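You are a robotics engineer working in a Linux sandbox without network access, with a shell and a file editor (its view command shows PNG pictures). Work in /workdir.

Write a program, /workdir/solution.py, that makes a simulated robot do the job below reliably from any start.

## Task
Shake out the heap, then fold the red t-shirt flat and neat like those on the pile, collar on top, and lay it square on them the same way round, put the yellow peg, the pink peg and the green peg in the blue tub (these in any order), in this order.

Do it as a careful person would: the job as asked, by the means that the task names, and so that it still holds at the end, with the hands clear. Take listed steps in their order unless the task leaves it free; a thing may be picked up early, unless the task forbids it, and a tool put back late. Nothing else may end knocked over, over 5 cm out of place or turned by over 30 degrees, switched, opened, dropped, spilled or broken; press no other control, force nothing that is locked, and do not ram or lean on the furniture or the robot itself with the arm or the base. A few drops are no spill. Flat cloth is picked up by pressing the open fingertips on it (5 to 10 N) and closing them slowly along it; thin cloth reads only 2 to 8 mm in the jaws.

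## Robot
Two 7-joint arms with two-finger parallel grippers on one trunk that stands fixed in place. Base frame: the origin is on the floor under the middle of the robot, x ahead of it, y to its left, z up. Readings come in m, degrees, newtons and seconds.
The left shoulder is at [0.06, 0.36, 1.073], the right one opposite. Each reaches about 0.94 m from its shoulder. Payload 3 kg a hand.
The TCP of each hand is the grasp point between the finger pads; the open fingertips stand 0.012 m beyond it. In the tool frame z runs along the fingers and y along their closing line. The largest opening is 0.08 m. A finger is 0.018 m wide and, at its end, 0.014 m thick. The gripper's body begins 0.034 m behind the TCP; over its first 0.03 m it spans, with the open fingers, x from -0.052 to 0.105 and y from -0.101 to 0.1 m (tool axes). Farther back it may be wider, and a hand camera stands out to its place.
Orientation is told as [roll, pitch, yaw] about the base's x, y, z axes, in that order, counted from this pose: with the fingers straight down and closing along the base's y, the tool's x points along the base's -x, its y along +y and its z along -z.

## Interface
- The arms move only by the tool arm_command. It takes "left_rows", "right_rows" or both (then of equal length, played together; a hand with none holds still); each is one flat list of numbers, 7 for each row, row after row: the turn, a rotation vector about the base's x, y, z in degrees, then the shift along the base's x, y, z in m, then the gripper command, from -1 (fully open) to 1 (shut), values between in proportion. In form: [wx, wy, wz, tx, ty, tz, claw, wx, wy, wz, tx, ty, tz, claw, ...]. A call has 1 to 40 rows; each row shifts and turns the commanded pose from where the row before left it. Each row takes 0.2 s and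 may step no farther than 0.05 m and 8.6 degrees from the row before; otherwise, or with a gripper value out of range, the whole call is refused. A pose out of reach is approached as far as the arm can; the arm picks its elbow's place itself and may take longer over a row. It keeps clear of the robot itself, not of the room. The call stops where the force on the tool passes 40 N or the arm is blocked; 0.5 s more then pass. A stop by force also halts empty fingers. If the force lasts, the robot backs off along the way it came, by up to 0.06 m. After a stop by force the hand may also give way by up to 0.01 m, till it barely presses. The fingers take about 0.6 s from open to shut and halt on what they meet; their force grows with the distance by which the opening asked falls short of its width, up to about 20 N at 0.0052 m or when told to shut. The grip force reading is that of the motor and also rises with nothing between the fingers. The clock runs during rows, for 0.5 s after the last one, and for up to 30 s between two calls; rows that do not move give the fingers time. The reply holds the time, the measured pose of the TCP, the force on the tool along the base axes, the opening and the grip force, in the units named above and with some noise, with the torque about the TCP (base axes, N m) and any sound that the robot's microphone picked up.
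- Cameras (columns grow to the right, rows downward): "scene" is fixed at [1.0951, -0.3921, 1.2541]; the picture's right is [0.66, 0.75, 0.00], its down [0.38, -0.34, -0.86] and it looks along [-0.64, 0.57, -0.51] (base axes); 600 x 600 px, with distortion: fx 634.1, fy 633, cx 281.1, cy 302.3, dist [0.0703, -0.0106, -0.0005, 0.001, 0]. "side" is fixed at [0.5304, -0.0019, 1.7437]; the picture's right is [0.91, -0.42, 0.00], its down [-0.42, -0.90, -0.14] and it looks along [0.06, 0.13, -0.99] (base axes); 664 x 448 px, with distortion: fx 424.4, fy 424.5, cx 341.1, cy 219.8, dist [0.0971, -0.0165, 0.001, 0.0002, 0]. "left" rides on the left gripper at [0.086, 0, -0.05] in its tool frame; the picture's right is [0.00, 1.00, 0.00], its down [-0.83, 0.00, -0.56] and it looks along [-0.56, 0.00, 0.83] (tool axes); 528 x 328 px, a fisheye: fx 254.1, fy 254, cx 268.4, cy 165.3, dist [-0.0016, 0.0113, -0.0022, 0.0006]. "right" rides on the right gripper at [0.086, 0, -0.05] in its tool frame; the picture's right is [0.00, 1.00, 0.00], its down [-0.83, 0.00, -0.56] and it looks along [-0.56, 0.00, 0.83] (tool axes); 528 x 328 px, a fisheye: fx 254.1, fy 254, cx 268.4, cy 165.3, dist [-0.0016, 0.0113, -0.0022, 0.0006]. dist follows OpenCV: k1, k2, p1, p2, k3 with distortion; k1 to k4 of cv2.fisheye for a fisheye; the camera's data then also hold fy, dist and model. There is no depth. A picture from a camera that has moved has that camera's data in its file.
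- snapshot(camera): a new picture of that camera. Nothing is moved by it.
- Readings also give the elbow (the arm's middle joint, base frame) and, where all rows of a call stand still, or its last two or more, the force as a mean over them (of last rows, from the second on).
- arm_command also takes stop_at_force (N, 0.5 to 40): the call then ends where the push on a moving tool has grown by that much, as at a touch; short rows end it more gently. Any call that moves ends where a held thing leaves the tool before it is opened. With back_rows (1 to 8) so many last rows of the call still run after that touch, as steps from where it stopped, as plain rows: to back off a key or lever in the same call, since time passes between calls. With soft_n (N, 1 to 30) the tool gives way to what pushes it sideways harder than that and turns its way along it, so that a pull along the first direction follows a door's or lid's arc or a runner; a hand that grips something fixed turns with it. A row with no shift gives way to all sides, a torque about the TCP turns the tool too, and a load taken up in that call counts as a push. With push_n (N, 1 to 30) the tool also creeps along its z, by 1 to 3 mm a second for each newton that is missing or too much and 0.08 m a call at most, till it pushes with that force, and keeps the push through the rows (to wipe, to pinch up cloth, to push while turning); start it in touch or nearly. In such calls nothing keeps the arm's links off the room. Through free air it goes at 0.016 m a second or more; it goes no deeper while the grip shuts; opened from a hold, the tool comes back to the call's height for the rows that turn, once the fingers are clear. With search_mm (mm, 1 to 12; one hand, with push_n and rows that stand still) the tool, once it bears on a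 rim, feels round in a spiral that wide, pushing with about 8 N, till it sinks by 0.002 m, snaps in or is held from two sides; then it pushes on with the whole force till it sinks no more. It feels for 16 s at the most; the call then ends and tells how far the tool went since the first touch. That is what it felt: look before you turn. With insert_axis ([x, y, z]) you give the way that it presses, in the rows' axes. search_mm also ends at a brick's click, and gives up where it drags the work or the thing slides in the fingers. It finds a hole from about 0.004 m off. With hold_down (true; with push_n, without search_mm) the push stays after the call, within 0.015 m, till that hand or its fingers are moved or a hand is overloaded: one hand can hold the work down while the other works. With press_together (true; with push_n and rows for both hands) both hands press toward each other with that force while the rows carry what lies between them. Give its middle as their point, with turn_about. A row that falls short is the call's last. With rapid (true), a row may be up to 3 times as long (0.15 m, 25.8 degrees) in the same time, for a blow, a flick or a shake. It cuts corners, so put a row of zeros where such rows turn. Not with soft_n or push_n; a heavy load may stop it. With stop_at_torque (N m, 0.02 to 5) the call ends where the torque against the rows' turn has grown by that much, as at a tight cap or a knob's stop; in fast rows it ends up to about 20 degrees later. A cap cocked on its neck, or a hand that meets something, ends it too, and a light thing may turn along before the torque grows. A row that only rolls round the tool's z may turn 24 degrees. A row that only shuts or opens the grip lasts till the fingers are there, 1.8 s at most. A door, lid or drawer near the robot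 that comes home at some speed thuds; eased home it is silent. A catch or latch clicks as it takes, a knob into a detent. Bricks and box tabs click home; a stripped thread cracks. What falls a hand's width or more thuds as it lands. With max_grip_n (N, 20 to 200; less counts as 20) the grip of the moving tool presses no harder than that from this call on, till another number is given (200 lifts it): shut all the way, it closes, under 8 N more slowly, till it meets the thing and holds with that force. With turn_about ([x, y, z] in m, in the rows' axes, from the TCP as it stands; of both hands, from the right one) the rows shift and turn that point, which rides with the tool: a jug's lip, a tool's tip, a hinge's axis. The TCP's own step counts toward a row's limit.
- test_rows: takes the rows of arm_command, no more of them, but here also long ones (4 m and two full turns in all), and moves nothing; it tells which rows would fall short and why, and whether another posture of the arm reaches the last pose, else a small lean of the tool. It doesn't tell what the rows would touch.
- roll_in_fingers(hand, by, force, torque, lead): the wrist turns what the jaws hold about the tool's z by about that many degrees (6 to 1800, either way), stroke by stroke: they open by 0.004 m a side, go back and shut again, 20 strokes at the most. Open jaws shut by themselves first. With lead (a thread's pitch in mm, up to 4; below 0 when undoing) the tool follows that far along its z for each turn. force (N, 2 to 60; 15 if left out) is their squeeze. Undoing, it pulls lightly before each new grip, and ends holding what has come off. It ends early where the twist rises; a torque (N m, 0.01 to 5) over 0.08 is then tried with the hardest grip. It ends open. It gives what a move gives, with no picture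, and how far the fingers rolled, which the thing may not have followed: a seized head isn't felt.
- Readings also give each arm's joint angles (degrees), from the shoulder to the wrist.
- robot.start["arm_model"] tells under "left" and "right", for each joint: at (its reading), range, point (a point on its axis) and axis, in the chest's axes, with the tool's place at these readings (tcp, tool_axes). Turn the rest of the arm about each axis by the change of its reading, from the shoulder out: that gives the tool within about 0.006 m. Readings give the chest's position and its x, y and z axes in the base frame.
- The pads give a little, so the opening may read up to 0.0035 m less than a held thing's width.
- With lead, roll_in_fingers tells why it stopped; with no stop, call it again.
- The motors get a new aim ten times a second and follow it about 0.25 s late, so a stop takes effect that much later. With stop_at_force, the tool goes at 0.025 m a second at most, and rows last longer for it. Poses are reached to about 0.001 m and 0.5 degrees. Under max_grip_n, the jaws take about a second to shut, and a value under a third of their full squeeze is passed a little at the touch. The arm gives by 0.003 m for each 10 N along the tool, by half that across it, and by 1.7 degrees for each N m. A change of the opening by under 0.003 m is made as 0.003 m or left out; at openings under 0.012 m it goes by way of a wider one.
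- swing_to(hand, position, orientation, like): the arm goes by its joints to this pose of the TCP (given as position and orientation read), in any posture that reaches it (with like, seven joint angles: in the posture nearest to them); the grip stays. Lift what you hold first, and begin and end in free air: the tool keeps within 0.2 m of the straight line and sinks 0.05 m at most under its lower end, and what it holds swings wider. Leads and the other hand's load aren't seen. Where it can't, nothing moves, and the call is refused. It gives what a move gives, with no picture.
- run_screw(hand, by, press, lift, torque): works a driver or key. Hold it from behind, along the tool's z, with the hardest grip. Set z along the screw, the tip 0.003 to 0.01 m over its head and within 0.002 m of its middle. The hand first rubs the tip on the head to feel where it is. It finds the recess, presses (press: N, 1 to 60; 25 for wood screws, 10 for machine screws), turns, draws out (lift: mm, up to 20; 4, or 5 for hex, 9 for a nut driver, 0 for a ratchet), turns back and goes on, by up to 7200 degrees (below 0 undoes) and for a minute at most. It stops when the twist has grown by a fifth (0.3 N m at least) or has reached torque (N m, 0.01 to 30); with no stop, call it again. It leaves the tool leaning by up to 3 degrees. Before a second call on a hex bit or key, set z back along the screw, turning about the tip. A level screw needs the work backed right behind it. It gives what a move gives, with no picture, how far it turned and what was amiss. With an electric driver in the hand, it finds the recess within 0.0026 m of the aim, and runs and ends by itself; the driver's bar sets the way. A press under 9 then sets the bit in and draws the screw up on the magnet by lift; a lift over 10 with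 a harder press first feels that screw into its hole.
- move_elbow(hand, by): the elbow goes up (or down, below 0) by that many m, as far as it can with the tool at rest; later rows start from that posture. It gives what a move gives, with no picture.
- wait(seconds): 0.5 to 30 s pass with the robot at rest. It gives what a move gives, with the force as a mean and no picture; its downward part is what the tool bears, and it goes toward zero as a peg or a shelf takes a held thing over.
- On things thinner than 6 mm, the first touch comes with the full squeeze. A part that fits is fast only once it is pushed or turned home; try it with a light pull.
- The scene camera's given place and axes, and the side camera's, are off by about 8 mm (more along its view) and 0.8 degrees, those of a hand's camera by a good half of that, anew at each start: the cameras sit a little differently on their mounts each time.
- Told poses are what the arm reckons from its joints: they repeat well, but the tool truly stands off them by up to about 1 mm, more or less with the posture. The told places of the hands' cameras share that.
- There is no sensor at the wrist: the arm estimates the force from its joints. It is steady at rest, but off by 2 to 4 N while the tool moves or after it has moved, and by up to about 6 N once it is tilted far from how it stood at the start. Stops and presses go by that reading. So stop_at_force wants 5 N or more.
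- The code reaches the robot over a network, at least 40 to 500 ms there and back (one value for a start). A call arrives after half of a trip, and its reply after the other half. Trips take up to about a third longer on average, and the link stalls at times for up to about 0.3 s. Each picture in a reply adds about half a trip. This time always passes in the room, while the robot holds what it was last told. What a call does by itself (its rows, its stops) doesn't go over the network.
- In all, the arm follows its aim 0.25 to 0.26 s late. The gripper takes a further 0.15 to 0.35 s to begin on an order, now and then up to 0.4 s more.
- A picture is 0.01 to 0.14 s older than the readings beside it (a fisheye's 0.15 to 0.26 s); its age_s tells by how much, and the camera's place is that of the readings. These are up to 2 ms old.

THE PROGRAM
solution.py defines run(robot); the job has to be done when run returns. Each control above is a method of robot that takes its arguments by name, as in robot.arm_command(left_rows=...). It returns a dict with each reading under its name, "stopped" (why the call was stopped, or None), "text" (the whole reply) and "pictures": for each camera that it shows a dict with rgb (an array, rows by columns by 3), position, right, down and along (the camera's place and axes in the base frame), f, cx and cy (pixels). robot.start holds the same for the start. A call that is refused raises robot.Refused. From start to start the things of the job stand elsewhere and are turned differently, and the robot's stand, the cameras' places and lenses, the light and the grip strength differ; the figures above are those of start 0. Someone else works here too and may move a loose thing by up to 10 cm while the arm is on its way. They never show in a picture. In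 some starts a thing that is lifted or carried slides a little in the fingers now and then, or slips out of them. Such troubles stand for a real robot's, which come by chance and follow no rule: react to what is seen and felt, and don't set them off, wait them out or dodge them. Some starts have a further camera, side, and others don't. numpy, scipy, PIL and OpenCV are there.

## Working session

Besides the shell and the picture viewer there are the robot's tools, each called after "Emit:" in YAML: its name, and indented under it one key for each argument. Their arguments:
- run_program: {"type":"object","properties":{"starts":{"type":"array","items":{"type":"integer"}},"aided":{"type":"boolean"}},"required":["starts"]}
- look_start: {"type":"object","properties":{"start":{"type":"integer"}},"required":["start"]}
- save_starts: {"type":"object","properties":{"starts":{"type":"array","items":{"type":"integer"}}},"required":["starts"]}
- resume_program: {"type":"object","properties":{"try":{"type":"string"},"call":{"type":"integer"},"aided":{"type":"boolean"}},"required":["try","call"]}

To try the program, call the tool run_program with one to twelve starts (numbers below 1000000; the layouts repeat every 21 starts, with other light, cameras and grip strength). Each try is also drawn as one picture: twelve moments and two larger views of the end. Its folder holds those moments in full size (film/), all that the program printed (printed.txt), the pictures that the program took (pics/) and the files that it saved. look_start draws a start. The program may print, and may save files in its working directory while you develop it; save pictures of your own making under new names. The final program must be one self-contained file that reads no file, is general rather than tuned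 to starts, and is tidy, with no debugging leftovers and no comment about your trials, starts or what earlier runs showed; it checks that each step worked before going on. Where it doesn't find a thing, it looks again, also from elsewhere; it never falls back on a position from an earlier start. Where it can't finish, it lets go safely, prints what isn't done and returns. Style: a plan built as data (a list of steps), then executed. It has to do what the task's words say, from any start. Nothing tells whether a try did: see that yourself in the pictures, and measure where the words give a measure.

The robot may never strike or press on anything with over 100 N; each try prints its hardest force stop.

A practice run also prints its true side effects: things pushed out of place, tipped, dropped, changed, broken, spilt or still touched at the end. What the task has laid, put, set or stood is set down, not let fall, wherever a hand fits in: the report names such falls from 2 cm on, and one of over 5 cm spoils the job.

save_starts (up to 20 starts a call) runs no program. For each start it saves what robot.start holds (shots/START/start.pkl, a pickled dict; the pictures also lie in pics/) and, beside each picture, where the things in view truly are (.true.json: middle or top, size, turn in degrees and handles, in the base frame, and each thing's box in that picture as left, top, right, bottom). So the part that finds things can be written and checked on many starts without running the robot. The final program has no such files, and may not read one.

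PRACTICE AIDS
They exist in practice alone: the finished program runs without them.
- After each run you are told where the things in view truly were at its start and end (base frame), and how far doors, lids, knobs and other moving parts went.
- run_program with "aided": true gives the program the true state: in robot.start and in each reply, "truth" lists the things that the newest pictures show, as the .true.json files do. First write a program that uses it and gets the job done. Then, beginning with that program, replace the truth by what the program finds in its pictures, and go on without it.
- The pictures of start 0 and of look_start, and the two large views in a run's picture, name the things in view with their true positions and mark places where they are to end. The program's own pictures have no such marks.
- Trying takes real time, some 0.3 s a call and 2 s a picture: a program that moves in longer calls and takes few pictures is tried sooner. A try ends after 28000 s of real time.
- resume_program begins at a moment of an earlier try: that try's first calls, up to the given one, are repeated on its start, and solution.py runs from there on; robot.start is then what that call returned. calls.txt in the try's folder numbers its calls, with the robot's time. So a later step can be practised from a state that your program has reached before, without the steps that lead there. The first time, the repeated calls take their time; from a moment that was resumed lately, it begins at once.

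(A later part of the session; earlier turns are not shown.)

View /workdir/dev/m.jpg

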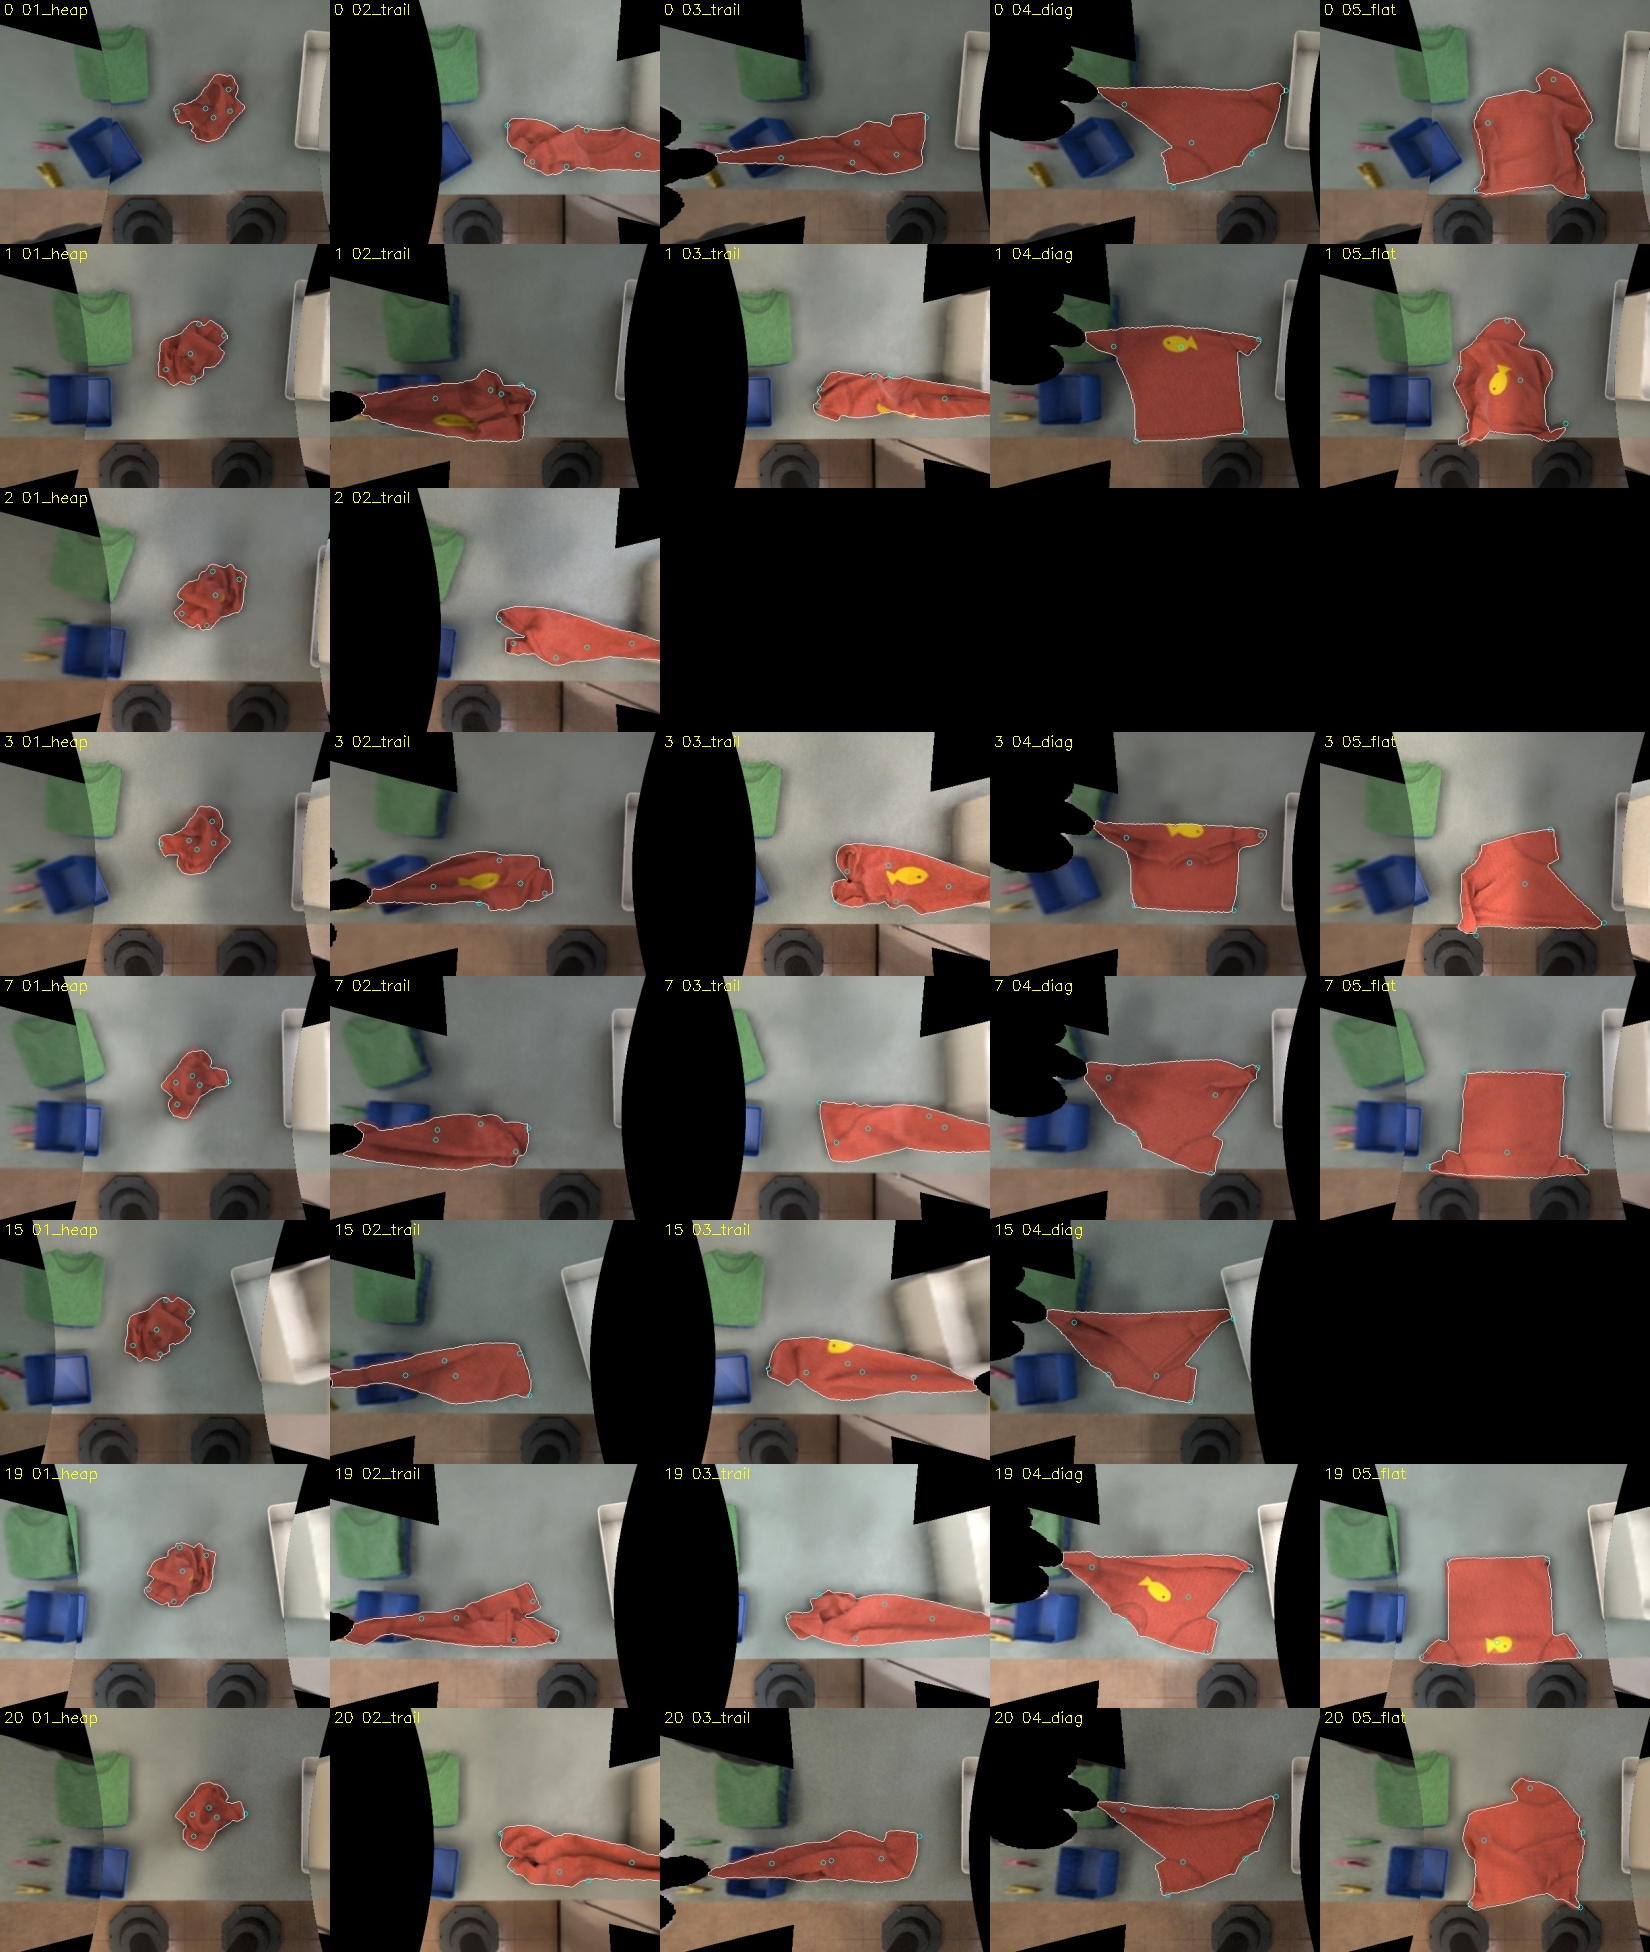

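```bash
cd /workdir && ls && cat src/a_head.py && cat src/b_arms.py
```

```text
__pycache__
dev
mk.sh
pics
runs
shots
solution.py
src
start0
"""Shake out a t-shirt, fold it, lay it on the pile, and put three pegs in a tub.

All places are in the table's frame: the base frame turned about z, so that x
runs from the near edge into the table and y along that edge to the left.
A pose is [x, y, z, yaw, lean_x, lean_y] in m and degrees: yaw is the heading in
which the hand's camera faces, and the fingers lean from straight down towards
(lean_x, lean_y).
"""
import itertools

import cv2
import numpy as np
from scipy import ndimage, optimize
from scipy.spatial.transform import Rotation

HANDS = ("left", "right")
OTHER = {"left": "right", "right": "left"}
SIDE = {"left": 1, "right": -1}
FINGERS_DOWN = np.diag([-1.0, 1.0, -1.0])
FULL_GAP = 0.08
TIP = 0.012                      # the fingertips stand this far beyond the TCP


class Trouble(Exception):
    """A step did not work out."""


# ------------------------------------------------------------------ geometry

def heading(v):
    return float(np.degrees(np.arctan2(v[1], v[0])))


def towards(angle):
    return np.array([np.cos(np.radians(angle)), np.sin(np.radians(angle))])


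def unit(v):
    return np.asarray(v, float) / max(np.linalg.norm(v), 1e-9)


def wrap(angle, about=0.0, period=360.0):
    return (angle - about + period / 2) % period - period / 2 + about


def turn(angle):
    c, s = towards(angle)
    return np.array([[c, -s, 0.0], [s, c, 0.0], [0.0, 0.0, 1.0]])


def pose(xy, z, yaw, lean=(0.0, 0.0)):
    return np.array([xy[0], xy[1], z, yaw, lean[0], lean[1]], float)


def shifted(p, dx=0.0, dy=0.0, dz=0.0):
    return p + np.array([dx, dy, dz, 0.0, 0.0, 0.0])


def at_height(p, z):
    return shifted(p, dz=z - p[2])


def tool_axes(p):
    lean = Rotation.from_rotvec([p[5], -p[4], 0.0], degrees=True).as_matrix()
    return lean @ turn(p[3]) @ FINGERS_DOWN


# ---------------------------------------------------------------------- arms

UPPER_ARM, FOREARM, WRIST_TO_TCP, WRIST_OFFSET = 0.3266, 0.3928, 0.207, 0.088
FOREARM_KINK = np.radians(12.1)
STRETCH = 0.708                  # shoulder to wrist, a little short of straight
YAW_RANGE = (-95.0, 185.0)       # of the right hand against its arm; the left is mirrored
# Balls (x, y, z, radius in tool axes) that cover the hand, and the corners of its underside.
HAND_BALLS = np.array([[0, y, -0.07, 0.04] for y in (-0.07, 0, 0.07)]
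                      + [[0.086, 0, -0.06, 0.03], [-0.035, 0, -0.06, 0.025], [0, 0, -0.01, 0.025]]
                      + [[0, 0, z, 0.06] for z in (-0.14, -0.2, -0.25)])
UNDERSIDE = np.array([[x, y, -0.034] for x in (-0.03, 0.03) for y in (-0.1, -0.05, 0.05, 0.1)]
                     + [[x, y, -0.034] for x in (-0.052, 0.105) for y in (-0.025, 0.025)])


class Arms:
    """Both arms: what they can reach, and moves along lists of poses."""

    def __init__(self, robot):
        self.robot = robot
        self.last = robot.start
        self.frame = 0.0
        self.gap = {h: FULL_GAP if self.last[h + "_finger_gap"] > 0.02 else 0.0 for h in HANDS}

    # -- model

    def shoulder(self, hand):
        return turn(-self.frame) @ np.array([0.06, 0.36 * SIDE[hand], 1.073])

    def bearing(self, hand, xy):
        return heading(np.asarray(xy)[:2] - self.shoulder(hand)[:2])

    def limb(self, hand, p):
        """Elbow and wrist at this pose, with the elbow up, and the reach to spare."""
        shoulder, z = self.shoulder(hand), tool_axes(p)[:, 2]
        flange = p[:3] - WRIST_TO_TCP * z
        forearm = flange - shoulder
        for _ in range(3):
            wrist = flange - WRIST_OFFSET * unit(forearm - z * (forearm @ z))
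            span = wrist - shoulder
            length = min(np.linalg.norm(span), UPPER_ARM + FOREARM - 1e-3)
            out = np.append(unit(span[:2]), 0.0)
            rise = np.arctan2(span[2], np.hypot(*span[:2])) + np.arccos(np.clip(
                (UPPER_ARM ** 2 + length ** 2 - FOREARM ** 2) / (2 * UPPER_ARM * length), -1, 1))
            elbow = shoulder + UPPER_ARM * (out * np.cos(rise) + [0, 0, np.sin(rise)])
            slope = np.arctan2((wrist - elbow)[2], (wrist - elbow) @ out) - FOREARM_KINK
            forearm = out * np.cos(slope) + [0, 0, np.sin(slope)]
            if forearm @ z > 0.95:
                break
        return elbow, wrist, STRETCH - np.linalg.norm(span)

    def reaches(self, hand, p):
        twist = -SIDE[hand] * (p[3] - self.bearing(hand, p))
        return YAW_RANGE[0] <= twist <= YAW_RANGE[1] and self.limb(hand, p)[2] >= 0

    def balls(self, hand, p):
        elbow, wrist, _ = self.limb(hand, p)
        arm = [[*(wrist + (elbow - wrist) * t), 0.065] for t in np.linspace(0, 1, 6)]
        centres = p[:3] + HAND_BALLS[:, :3] @ tool_axes(p).T
        return np.vstack([np.column_stack([centres, HAND_BALLS[:, 3]]), arm])

    def room_between(self, poses):
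        a, b = (self.balls(h, poses[h]) for h in HANDS)
        return (np.linalg.norm(a[:, None, :3] - b[:, :3], axis=2) - a[:, None, 3] - b[:, 3]).min()

    def leaning(self, hand, xy, z, yaw, least=0.0, most=70.0):
        """The pose with the least outward lean that reaches this place."""
        out = towards(self.bearing(hand, xy))
        for lean in np.append(np.arange(least, most, 2.5), most):
            p = pose(xy, z, yaw, out * lean)
            if self.limb(hand, p)[2] >= 0:
                break
        return p

    def yaw_within_range(self, hand, xy, yaw):
        twist = np.clip(-SIDE[hand] * (yaw - self.bearing(hand, xy)), *YAW_RANGE)
        return self.bearing(hand, xy) - SIDE[hand] * twist

    # -- readings

    def pose(self, hand):
        back = turn(-self.frame)
        xyz = back @ self.last[hand + "_position"]
        tilt = back @ Rotation.from_euler("xyz", self.last[hand + "_orientation"], degrees=True).as_matrix()
        z = -tilt[:, 2]
        lean = unit(z[:2]) * np.degrees(np.arccos(np.clip(-z[2], -1, 1)))
        upright = Rotation.from_rotvec([-lean[1], lean[0], 0.0], degrees=True).as_matrix() @ tilt
        middle = self.bearing(hand, xyz) - SIDE[hand] * np.mean(YAW_RANGE)
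        return pose(xyz, xyz[2], wrap(heading(upright[:, 0]), middle), lean)

    def force(self, hand):
        return turn(-self.frame) @ self.last[hand + "_force"]

    def opening(self, hand):
        return self.last[hand + "_finger_gap"]

    # -- moves

    def _send(self, rows, **options):
        self.last = self.robot.arm_command(
            **{h + "_rows": [float(x) for x in np.ravel(r)] for h, r in rows.items()}, **options)
        return self.last["stopped"]

    def move(self, ways, speed=0.22, gaps=None, rest=0, **options):
        """Move the hands together through their lists of poses (speed in m/s).

        gaps gives the openings to take on the way. Returns whether a touch that was
        asked for ended the move; any other stop, or falling short, is a Trouble.
        """
        ways = {h: [self.pose(h), *np.atleast_2d(w)] for h, w in ways.items()}
        legs = len(next(iter(ways.values()))) - 1
        speeds = np.broadcast_to(speed, legs)
        most_turn = 24.0 if options.get("rapid") else 8.0
        paths = {h: [w[0]] for h, w in ways.items()}
        for i in range(legs):
            steps = [w[i + 1] - w[i] for w in ways.values()]
            count = max(1, *(int(np.ceil(max(np.linalg.norm(s[:3]) / (speeds[i] * 0.2),
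                                             (abs(s[3]) + np.hypot(s[4], s[5])) / most_turn) - 1e-6))
                             for s in steps))
            for h, w in ways.items():
                paths[h] += [w[i] + (w[i + 1] - w[i]) * (k + 1) / count for k in range(count)]
        self.gap.update(gaps or {})
        rows, forth = {}, turn(self.frame)
        for h, path in paths.items():
            path += [path[-1]] * rest
            rows[h] = [[*forth @ Rotation.from_matrix(tool_axes(b) @ tool_axes(a).T).as_rotvec(degrees=True),
                        *forth @ (b[:3] - a[:3]), 1 - 2 * self.gap[h] / FULL_GAP]
                       for a, b in zip(path, path[1:])]
        for first in range(0, len(next(iter(rows.values()))), 40):
            stopped = self._send({h: r[first:first + 40] for h, r in rows.items()}, **options)
            if stopped and "as much as was asked" in stopped:
                return True
            if stopped:
                raise Trouble(stopped)
        for h, w in ways.items():
            if "push_n" not in options and np.linalg.norm(self.pose(h)[:3] - w[-1][:3]) > 0.02:
                raise Trouble(f"the {h} hand fell short of {w[-1].round(3)} at {self.pose(h).round(3)}")
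        return False

    def jaws(self, gaps, wait_rows=0, **options):
        """Set the openings with the hands at rest, after wait_rows rows as they are."""
        rows = {h: [[0] * 6 + [1 - 2 * g / FULL_GAP] for g in [self.gap[h]] * wait_rows + [gap]]
                for h, gap in gaps.items()}
        self.gap.update(gaps)
        return self._send(rows, **options)

    def shake(self, hands, strokes=3, depth=0.11):
        self.move({h: [shifted(self.pose(h), dz=dz) for dz in (-depth, 0.0) * strokes] for h in hands},
                  speed=0.7, rest=2, rapid=True)
```

```bash
cd /workdir && cat src/c_view.py && cat dev/devlog.py && cat dev/e6.py && cat mk.sh && cat dev/fake.py
```

```text
# -------------------------------------------------------------------- vision

CELL = 0.002
MAP_X = np.arange(0.30, 1.20, CELL)
MAP_Y = np.arange(-0.80, 0.80, CELL)
MAP_XY = np.stack(np.meshgrid(MAP_X, MAP_Y, indexing="ij"), axis=-1)
# Colours as (hue from, hue to, least strength, greatest strength) in the plane of
# log(R/G), log(B/G), counted from the table's own colour.
COLOURS = {"red": (-23, 11, 0.30, 9), "pink": (12, 45, 0.35, 9), "yellow": (-100, -66, 0.45, 9),
           "green": (-165, -112, 0.18, 9), "blue": (100, 160, 0.35, 9), "floor": (-65, -24, 0.17, 0.8)}


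def cell_of(xy):
    """Column and row of a place in a map."""
    return ((np.asarray(xy)[..., :2] - (MAP_X[0], MAP_Y[0])) / CELL)[..., ::-1]


def place_of(cell):
    return np.asarray(cell)[..., ::-1] * CELL + (MAP_X[0], MAP_Y[0])


def sample(grid, xy):
    cell = cell_of(xy)
    return ndimage.map_coordinates(grid.astype(np.float32, copy=False), [cell[..., 1], cell[..., 0]],
                                   order=1, mode="nearest")


def disc(radius):
    size = 2 * int(round(radius / CELL)) + 1
    return cv2.getStructuringElement(cv2.MORPH_ELLIPSE, (size, size))


def opened(mask, radius):
    return cv2.morphologyEx(mask.astype(np.uint8), cv2.MORPH_OPEN, disc(radius)) > 0


def grown(mask, radius):
    return cv2.dilate(mask.astype(np.uint8), disc(radius)) > 0


def largest(mask):
    labels, count = ndimage.label(mask)
    return labels == np.bincount(labels[mask]).argmax() if count else mask


def area(mask):
    return mask.sum() * CELL ** 2


def outline(mask):
    contours, _ = cv2.findContours(mask.astype(np.uint8), cv2.RETR_EXTERNAL, cv2.CHAIN_APPROX_NONE)
    return place_of(max(contours, key=len)[:, 0])


class View:
    """One picture, with its camera in the table's frame and its pixels sorted by colour."""

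    def __init__(self, picture, frame, hidden_by=()):
        back = turn(-frame)
        self.picture = picture
        self.position = back @ picture["position"]
        self.axes = back @ np.column_stack([picture[k] for k in ("right", "down", "along")])
        self.fisheye = picture.get("model") == "fisheye"
        self.rgb = cv2.GaussianBlur(picture["rgb"].astype(np.float32), (0, 0), 0.7)
        log = np.log(self.rgb + 8)
        chroma = log[..., [0, 2]] - log[..., [1]]
        self.clear = self._clear_pixels(hidden_by)
        greyish = self.clear & (np.abs(chroma - (-0.05, -0.04)).max(axis=2) < 0.1) & (self.rgb[..., 1] > 60)
        greenest = greyish & (chroma[..., 0] <= np.percentile(chroma[greyish, 0], 50)) if greyish.any() else greyish
        self.chroma = chroma - (np.median(chroma[greenest], axis=0) if greenest.any() else 0.0)
        self.hue = np.degrees(np.arctan2(self.chroma[..., 1], self.chroma[..., 0]))
        self.strength = np.linalg.norm(self.chroma, axis=2)

    def _clear_pixels(self, balls):
        """The pixels that show neither a hand camera's own fingers nor the other arm."""
        rows, columns = self.rgb.shape[:2]
        clear = np.ones((rows, columns), np.uint8)
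        if self.fisheye:
            v, u = np.mgrid[:rows, :columns]
            across = (u - self.picture["cx"]) / self.picture["f"]
            down = (v - self.picture["cy"]) / self.picture["f"]
            clear[(np.hypot(across, down) > 1.05) | (down > 0.52) | ((down > 0.21) & (np.abs(across) > 0.33))] = 0
        for *centre, radius in balls:
            ray = np.array(centre) - self.position
            if ray @ self.axes[:, 2] > 0.02 and np.linalg.norm(ray) > radius * 1.2:
                a = unit(np.cross(ray, (0.1, 0.2, 1.0)))
                b = unit(np.cross(ray, a))
                rim = [centre + 1.15 * radius * (a * np.cos(t) + b * np.sin(t)) for t in np.arange(0, 6.28, 0.4)]
                cv2.fillConvexPoly(clear, np.clip(self.pixel(rim), -5000, 5000).astype(np.int32), 0)
        return clear > 0

    def pixel(self, points):
        x, y, z = np.moveaxis((np.asarray(points) - self.position) @ self.axes, -1, 0)
        k = self.picture.get("dist", np.zeros(5))
        if self.fisheye:
            r = np.hypot(x, y) + 1e-9
            t = np.arctan2(r, z)
            scale = t * np.polyval([k[3], k[2], k[1], k[0], 1.0], np.minimum(t, 1.5) ** 2) / r
        else:
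            z = np.maximum(z, 1e-3)
            r2 = np.minimum((x * x + y * y) / (z * z), 2.0)
            scale = (1 + k[0] * r2 + k[1] * r2 * r2) / z
        return np.stack([self.picture["cx"] + self.picture["f"] * x * scale,
                         self.picture["cy"] + self.picture.get("fy", self.picture["f"]) * y * scale], axis=-1)

    def colour(self, name):
        low, high, least, most = COLOURS[name]
        return (self.hue > low) & (self.hue < high) & (self.strength > least) & (self.strength < most) & self.clear

    def from_above(self, z, *images):
        """The images as maps of the level z."""
        uv = self.pixel(np.dstack([MAP_XY, np.full(MAP_XY.shape[:2], z)])).astype(np.float32)
        maps = [cv2.remap(image.astype(np.float32), uv, None, cv2.INTER_LINEAR) for image in images]
        return [m > 0.5 if image.dtype == bool else m for m, image in zip(maps, images)]


def common_part(views, z, pixels):
    """The map of what some view shows as pixels(view) at the level z, and no view shows otherwise."""
    some, denied = np.zeros((2, *MAP_XY.shape[:2]), bool)
    for view in views:
        shown, clear = view.from_above(z, pixels(view), view.clear)
        some |= shown
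        denied |= clear & ~shown
    return some & ~denied


def shirt_pixels(view):
    """The red cloth with its print."""
    red = ndimage.binary_opening(view.colour("red"))
    warm = (view.hue > -100) & (view.hue < 0) & (view.strength > 0.6) & view.clear
    return ndimage.binary_fill_holes(ndimage.binary_propagation(red, mask=red | warm))


def shirt_map(views, z):
    return largest(opened(common_part(views, z, shirt_pixels), 0.004))


import time, json, pickle, traceback
_log=open('log.txt','w'); _t0=time.time(); _n=[0]
np.set_printoptions(precision=3,suppress=True,linewidth=200)
def note(*a): print(*a,file=_log,flush=True)
class Spy:
    def __init__(s,r): s.r=r; s.start=r.start; s.Refused=r.Refused; s.n=0; s.truth={t['name']:t for t in r.start.get('truth',[])}; s.t=r.start['time_s']
    def __getattr__(s,name):
        def f(**k):
            r=getattr(s.r,name)(**k); s.n+=1
            s.truth.update({t['name']:t for t in r.get('truth',[])})
            if 'left_position' in r:
                s.t=r['time_s']
                o={a:b for a,b in k.items() if 'rows' not in a}
                note(f"  #{s.n} t={r['time_s']} w={time.time()-_t0:.0f} {o or ''}",*[f"{h[0].upper()}{np.array(r[h+'_position'])}{np.array(r[h+'_orientation']).round().astype(int)}F{np.array(r[h+'_force'])} {r[h+'_finger_gap']*1000:.1f}mm {r[h+'_grip_force']}N" for h in HANDS if h+'_rows' in k or name!='arm_command'],(r['stopped'] or '')[:90], r['text'].split('time_s')[0][:200].strip() if not r['stopped'] else '')
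            return r
        return f
    def own(s):
        t=s.truth.get('small red t-shirt')
        return None if t is None else np.array(t['own_corners']+[t['neck']])
def dump(tag,views,z,marks=(),polys=(),mask=None):
    _n[0]+=1; name=f'v{_n[0]:02d}_{tag}'
    pickle.dump(dict(views=[v.picture for v in views],clear=[np.packbits(v.clear) for v in views],z=z),open(name+'.pkl','wb'))
    acc=np.zeros((*MAP_XY.shape[:2],3)); W=np.zeros(MAP_XY.shape[:2])+1e-9
    for v in views:
        rgb,c=v.from_above(z,v.picture['rgb'],v.clear); w=c/(np.linalg.norm(MAP_XY-v.position[:2],axis=2)**2+0.05)**6
        acc+=rgb*w[...,None]; W+=w
    im=np.ascontiguousarray((acc/W[...,None]).astype(np.uint8)[...,::-1])
    if mask is not None and mask.any(): cv2.polylines(im,[cell_of(outline(mask)).astype(np.int32)],True,(255,255,255),1)
    for p in polys: cv2.polylines(im,[cell_of(np.array(p)).round().astype(np.int32)],True,(0,0,0),1)
    for p in marks: cv2.circle(im,tuple(int(x) for x in cell_of(np.array(p))),4,(255,255,0),1)
    cv2.imwrite(name+'.jpg',im[30:400,170:670][::-1,::-1])

class Job:
    def __init__(self, robot):
        self.robot, self.arms = robot, Arms(robot)
        self.table = 0.74
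        self.edge = 0.52
        self.mid = robot.truth['small red t-shirt']['centre'][1]
        self.inward = {}

    def view(self, hand):
        picture = self.robot.snapshot(camera=hand)["pictures"][hand]
        return View(picture, self.arms.frame, self.arms.balls(OTHER[hand], self.arms.pose(OTHER[hand])))

    def lookout(self, hand):
        return self.arms.leaning(hand, (0.68, self.mid + 0.2 * SIDE[hand]), self.table + 0.43, -90 * SIDE[hand])

    def look(self, hands=HANDS, tag='look'):
        self.arms.move({h: self.lookout(h) for h in hands}, gaps={h: FULL_GAP for h in hands}, rest=1, speed=0.24)
        self.views = [self.view(h) for h in hands]
        mask = shirt_map(self.views, self.table + 0.006)
        own = self.robot.own(); note(tag,'area', area(mask), 'own', own.round(3).tolist(), self.robot.truth['small red t-shirt']['lies_open'])
        dump(tag, self.views, self.table + 0.006, marks=own[:, :2], mask=mask)
        return mask

    def floor_at(self, xy):
        y = np.asarray(xy)[..., 1] - self.mid
        x = np.asarray(xy)[..., 0]
        return self.table + np.where((y < -0.235) & (x > 0.6), 0.095, np.where(y > 0.21, 0.055, 0.0))

    def pinch_poses(self, hand, xy, inward, slack=90):
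        found = []
        for off in np.arange(-slack, slack + 1, 15):
            for flip in (0, 180):
                yaw = wrap(inward + off + flip, self.arms.bearing(hand, xy) - SIDE[hand] * 45)
                for lean in (0, 10, -10, 18, -18, -28):
                    p = pose(xy, self.table + TIP, yaw, towards(yaw) * lean)
                    under = p[:3] + UNDERSIDE @ tool_axes(p).T
                    if self.arms.reaches(hand, p) and (under[:, 2] > self.floor_at(under) + 0.004).all():
                        found.append((abs(off) / 45 + abs(lean) / 20 + abs(yaw + 60 * SIDE[hand]) / 120, p))
                        break
        return sorted(found, key=lambda f: f[0])

    def pinch(self, poses, gap=0.06, above=0.1):
        arms = self.arms
        arms.move({h: [at_height(p, self.table + above), at_height(p, self.table + 0.035), at_height(p, self.table + 0.024)] for h, p in poses.items()},
                  gaps={h: gap for h in poses}, speed=(0.24, 0.2, 0.06))
        arms.jaws({h: 0.0 for h in poses}, wait_rows=5, push_n=7)

    def held(self, hand):
        return self.arms.opening(hand) > 0.0005

    def tip(self, mask, score, depth=0.02):
        edge = outline(mask)
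        tip = edge[np.argmax(score(edge))]
        near = MAP_XY[mask & (np.linalg.norm(MAP_XY - tip, axis=2) < 0.05)]
        inward = unit(near.mean(axis=0) - tip)
        return tip + inward * depth, heading(inward)

    def take(self, hand, xy, inward, above=0.1):
        options = self.pinch_poses(hand, xy, inward)
        o = OTHER[hand]
        options = [f for f in options if self.arms.room_between({hand: f[1], o: self.arms.pose(o)}) > 0.02]
        if not options: raise Trouble('no pose')
        p = options[0][1]; note('take', hand, p, inward)
        self.pinch({hand: p}, above=above)
        self.inward[hand] = wrap(inward - p[3])

    def aside(self, hand):
        return pose((0.55, self.mid + 0.36 * SIDE[hand]), 1.12, -60 * SIDE[hand])

    def trail(self, hand):
        """hang from one hand, shake, lay it out toward that hand's side"""
        arms, g = self.arms, SIDE[hand]
        p = arms.pose(hand); o = OTHER[hand]
        yaw = arms.yaw_within_range(hand, (0.66, self.mid), wrap(-90 * g - self.inward[hand], -60 * g))
        top = arms.leaning(hand, (0.66, self.mid - 0.1 * g), self.table + 0.62, yaw, least=25)
        arms.move({hand: [shifted(p, dz=0.12), top], o: [shifted(arms.pose(o), dz=0.1 if arms.pose(o)[2] < 1.1 else 0), self.aside(o)]}, gaps={o: FULL_GAP})
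        if not self.held(hand): raise Trouble('empty')
        arms.shake([hand]); note('hang', self.robot.own().round(3).tolist())
        arms.move({hand: [arms.leaning(hand, (0.66, self.mid - 0.13 * g), self.table + 0.52, yaw, least=20),
                          arms.leaning(hand, (0.64, self.mid + 0.20 * g), self.table + 0.18, yaw),
                          arms.leaning(hand, (0.63, self.mid + 0.27 * g), self.table + 0.16, yaw)]}, speed=0.2)
        mask = self.look([o], 'trail')
        xy, inward = self.tip(mask, lambda e: -g * e[:, 1])
        self.take(o, xy, inward)

    def pair(self, x, z, w, least=0):
        arms = self.arms; out = {}
        for h in HANDS:
            xy = (x, self.mid + SIDE[h] * w / 2)
            yaw = arms.yaw_within_range(h, xy, wrap(-90 * SIDE[h] - self.inward[h], -60 * SIDE[h]))
            out[h] = arms.leaning(h, xy, z, yaw, least=least)
        return out

    def pairs(self, *poses, **k):
        return self.arms.move({h: [p[h] for p in poses] for h in HANDS}, **k)

    def stretch(self, w, wmax, z):
        arms = self.arms
        up = {h: shifted(arms.pose(h), dz=0.08) for h in HANDS}
        self.pairs(up, self.pair(0.62, z, w - 0.03, 15), self.pair(0.62, z, w, 15), speed=(0.2, 0.22, 0.05))
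        if not all(map(self.held, HANDS)): raise Trouble('empty')
        arms.move({h: shifted(arms.pose(h), dy=SIDE[h] * (wmax - w) / 2) for h in HANDS}, speed=0.025, stop_at_force=5)
        w = arms.pose('left')[1] - arms.pose('right')[1] - 0.03
        self.pairs(self.pair(0.62, z, w, 15), speed=0.1)
        arms.shake(HANDS); note('stretched', w, self.robot.own().round(3).tolist())
        return w

def run(robot):
    robot = Spy(robot); j = Job(robot); arms = j.arms
    try:
        mask = j.look(tag='heap'); c = MAP_XY[mask].mean(axis=0)
        xy, inward = j.tip(mask, lambda e: np.linalg.norm(e - c, axis=1) - 2 * np.maximum(e[:, 0] - 0.8, 0))
        hand = min(HANDS, key=lambda h: np.linalg.norm(xy - arms.shoulder(h)[:2]))
        arms.move({OTHER[hand]: j.aside(OTHER[hand])})
        j.take(hand, xy, inward, above=0.16)
        j.trail(hand)
        arms.jaws({hand: 0.06})
        j.trail(OTHER[hand])
        w = j.stretch(0.40, 0.60, 1.2)
        j.pairs(j.pair(0.50, 1.06, w), j.pair(0.56, 0.98, w), j.pair(0.76, 0.86, w - 0.02), j.pair(0.79, 0.85, w - 0.06), speed=0.16)
        arms.jaws({'right': 0.06})
        arms.move({'right': shifted(arms.pose('right'), dy=-0.03, dz=0.1)})
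        mask = j.look(['right'], 'diag')
        xy, inward = j.tip(mask, lambda e: -e[:, 0])
        xy[0] = max(xy[0], 0.54)
        j.take('right', xy, inward)
        w = j.stretch(0.24, 0.5, 1.27)
        j.pairs(j.pair(0.82, 1.22, w), j.pair(0.82, 1.10, w), j.pair(0.60, 0.85, w), j.pair(0.53, 0.78, w), speed=0.16)
        arms.jaws({h: 0.05 for h in HANDS})
        arms.move({h: shifted(arms.pose(h), dx=-0.02, dz=0.1) for h in HANDS})
        j.look(tag='flat')
    except Trouble as e:
        note('TROUBLE', e); print(e)
#!/bin/bash
cd /workdir; cat src/a_head.py src/b_arms.py src/c_view.py dev/devlog.py "$@" > /workdir/solution.py; python3 -m py_compile solution.py
"""dry run: a robot that just integrates the rows and returns saved pictures"""
import pickle,sys,json,runpy,os,numpy as np
from scipy.spatial.transform import Rotation as Rot
class Fake:
    class Refused(Exception): pass
    def __init__(s,n):
        s.start=pickle.load(open(f'/workdir/shots/{n}/start.pkl','rb')); s.start['truth']=json.load(open(f'/workdir/shots/{n}/pics/000_side.true.json'))['things']; s.s=dict(s.start)
    def arm_command(s,**k):
        for h in('left','right'):
            if h+'_rows' in k:
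                r=np.array(k[h+'_rows']).reshape(-1,7); m=3 if k.get('rapid') else 1
                assert len(r)<=40 and np.linalg.norm(r[:,:3],axis=1).max()<=8.6*m and np.linalg.norm(r[:,3:6],axis=1).max()<=0.05*m and abs(r[:,6]).max()<=1,r
                R=Rot.from_euler('xyz',s.s[h+'_orientation'],degrees=True)
                for w in r: R=Rot.from_rotvec(w[:3],degrees=True)*R
                s.s[h+'_orientation']=R.as_euler('xyz',degrees=True); s.s[h+'_position']=np.array(s.s[h+'_position'])+r[:,3:6].sum(0); s.s[h+'_finger_gap']=max(0.003,(1-r[-1,6])*0.04); n=len(r)
        s.s['time_s']=round(s.s['time_s']+n*.2+.7,1)
        return dict(s.s)
    def wait(s,seconds): return dict(s.s)
    def snapshot(s,camera): return {'pictures':s.start['pictures']}
os.makedirs('/tmp/fake',exist_ok=True); os.chdir('/tmp/fake')
runpy.run_path('/workdir/solution.py')['run'](Fake(int(sys.argv[1])))
```

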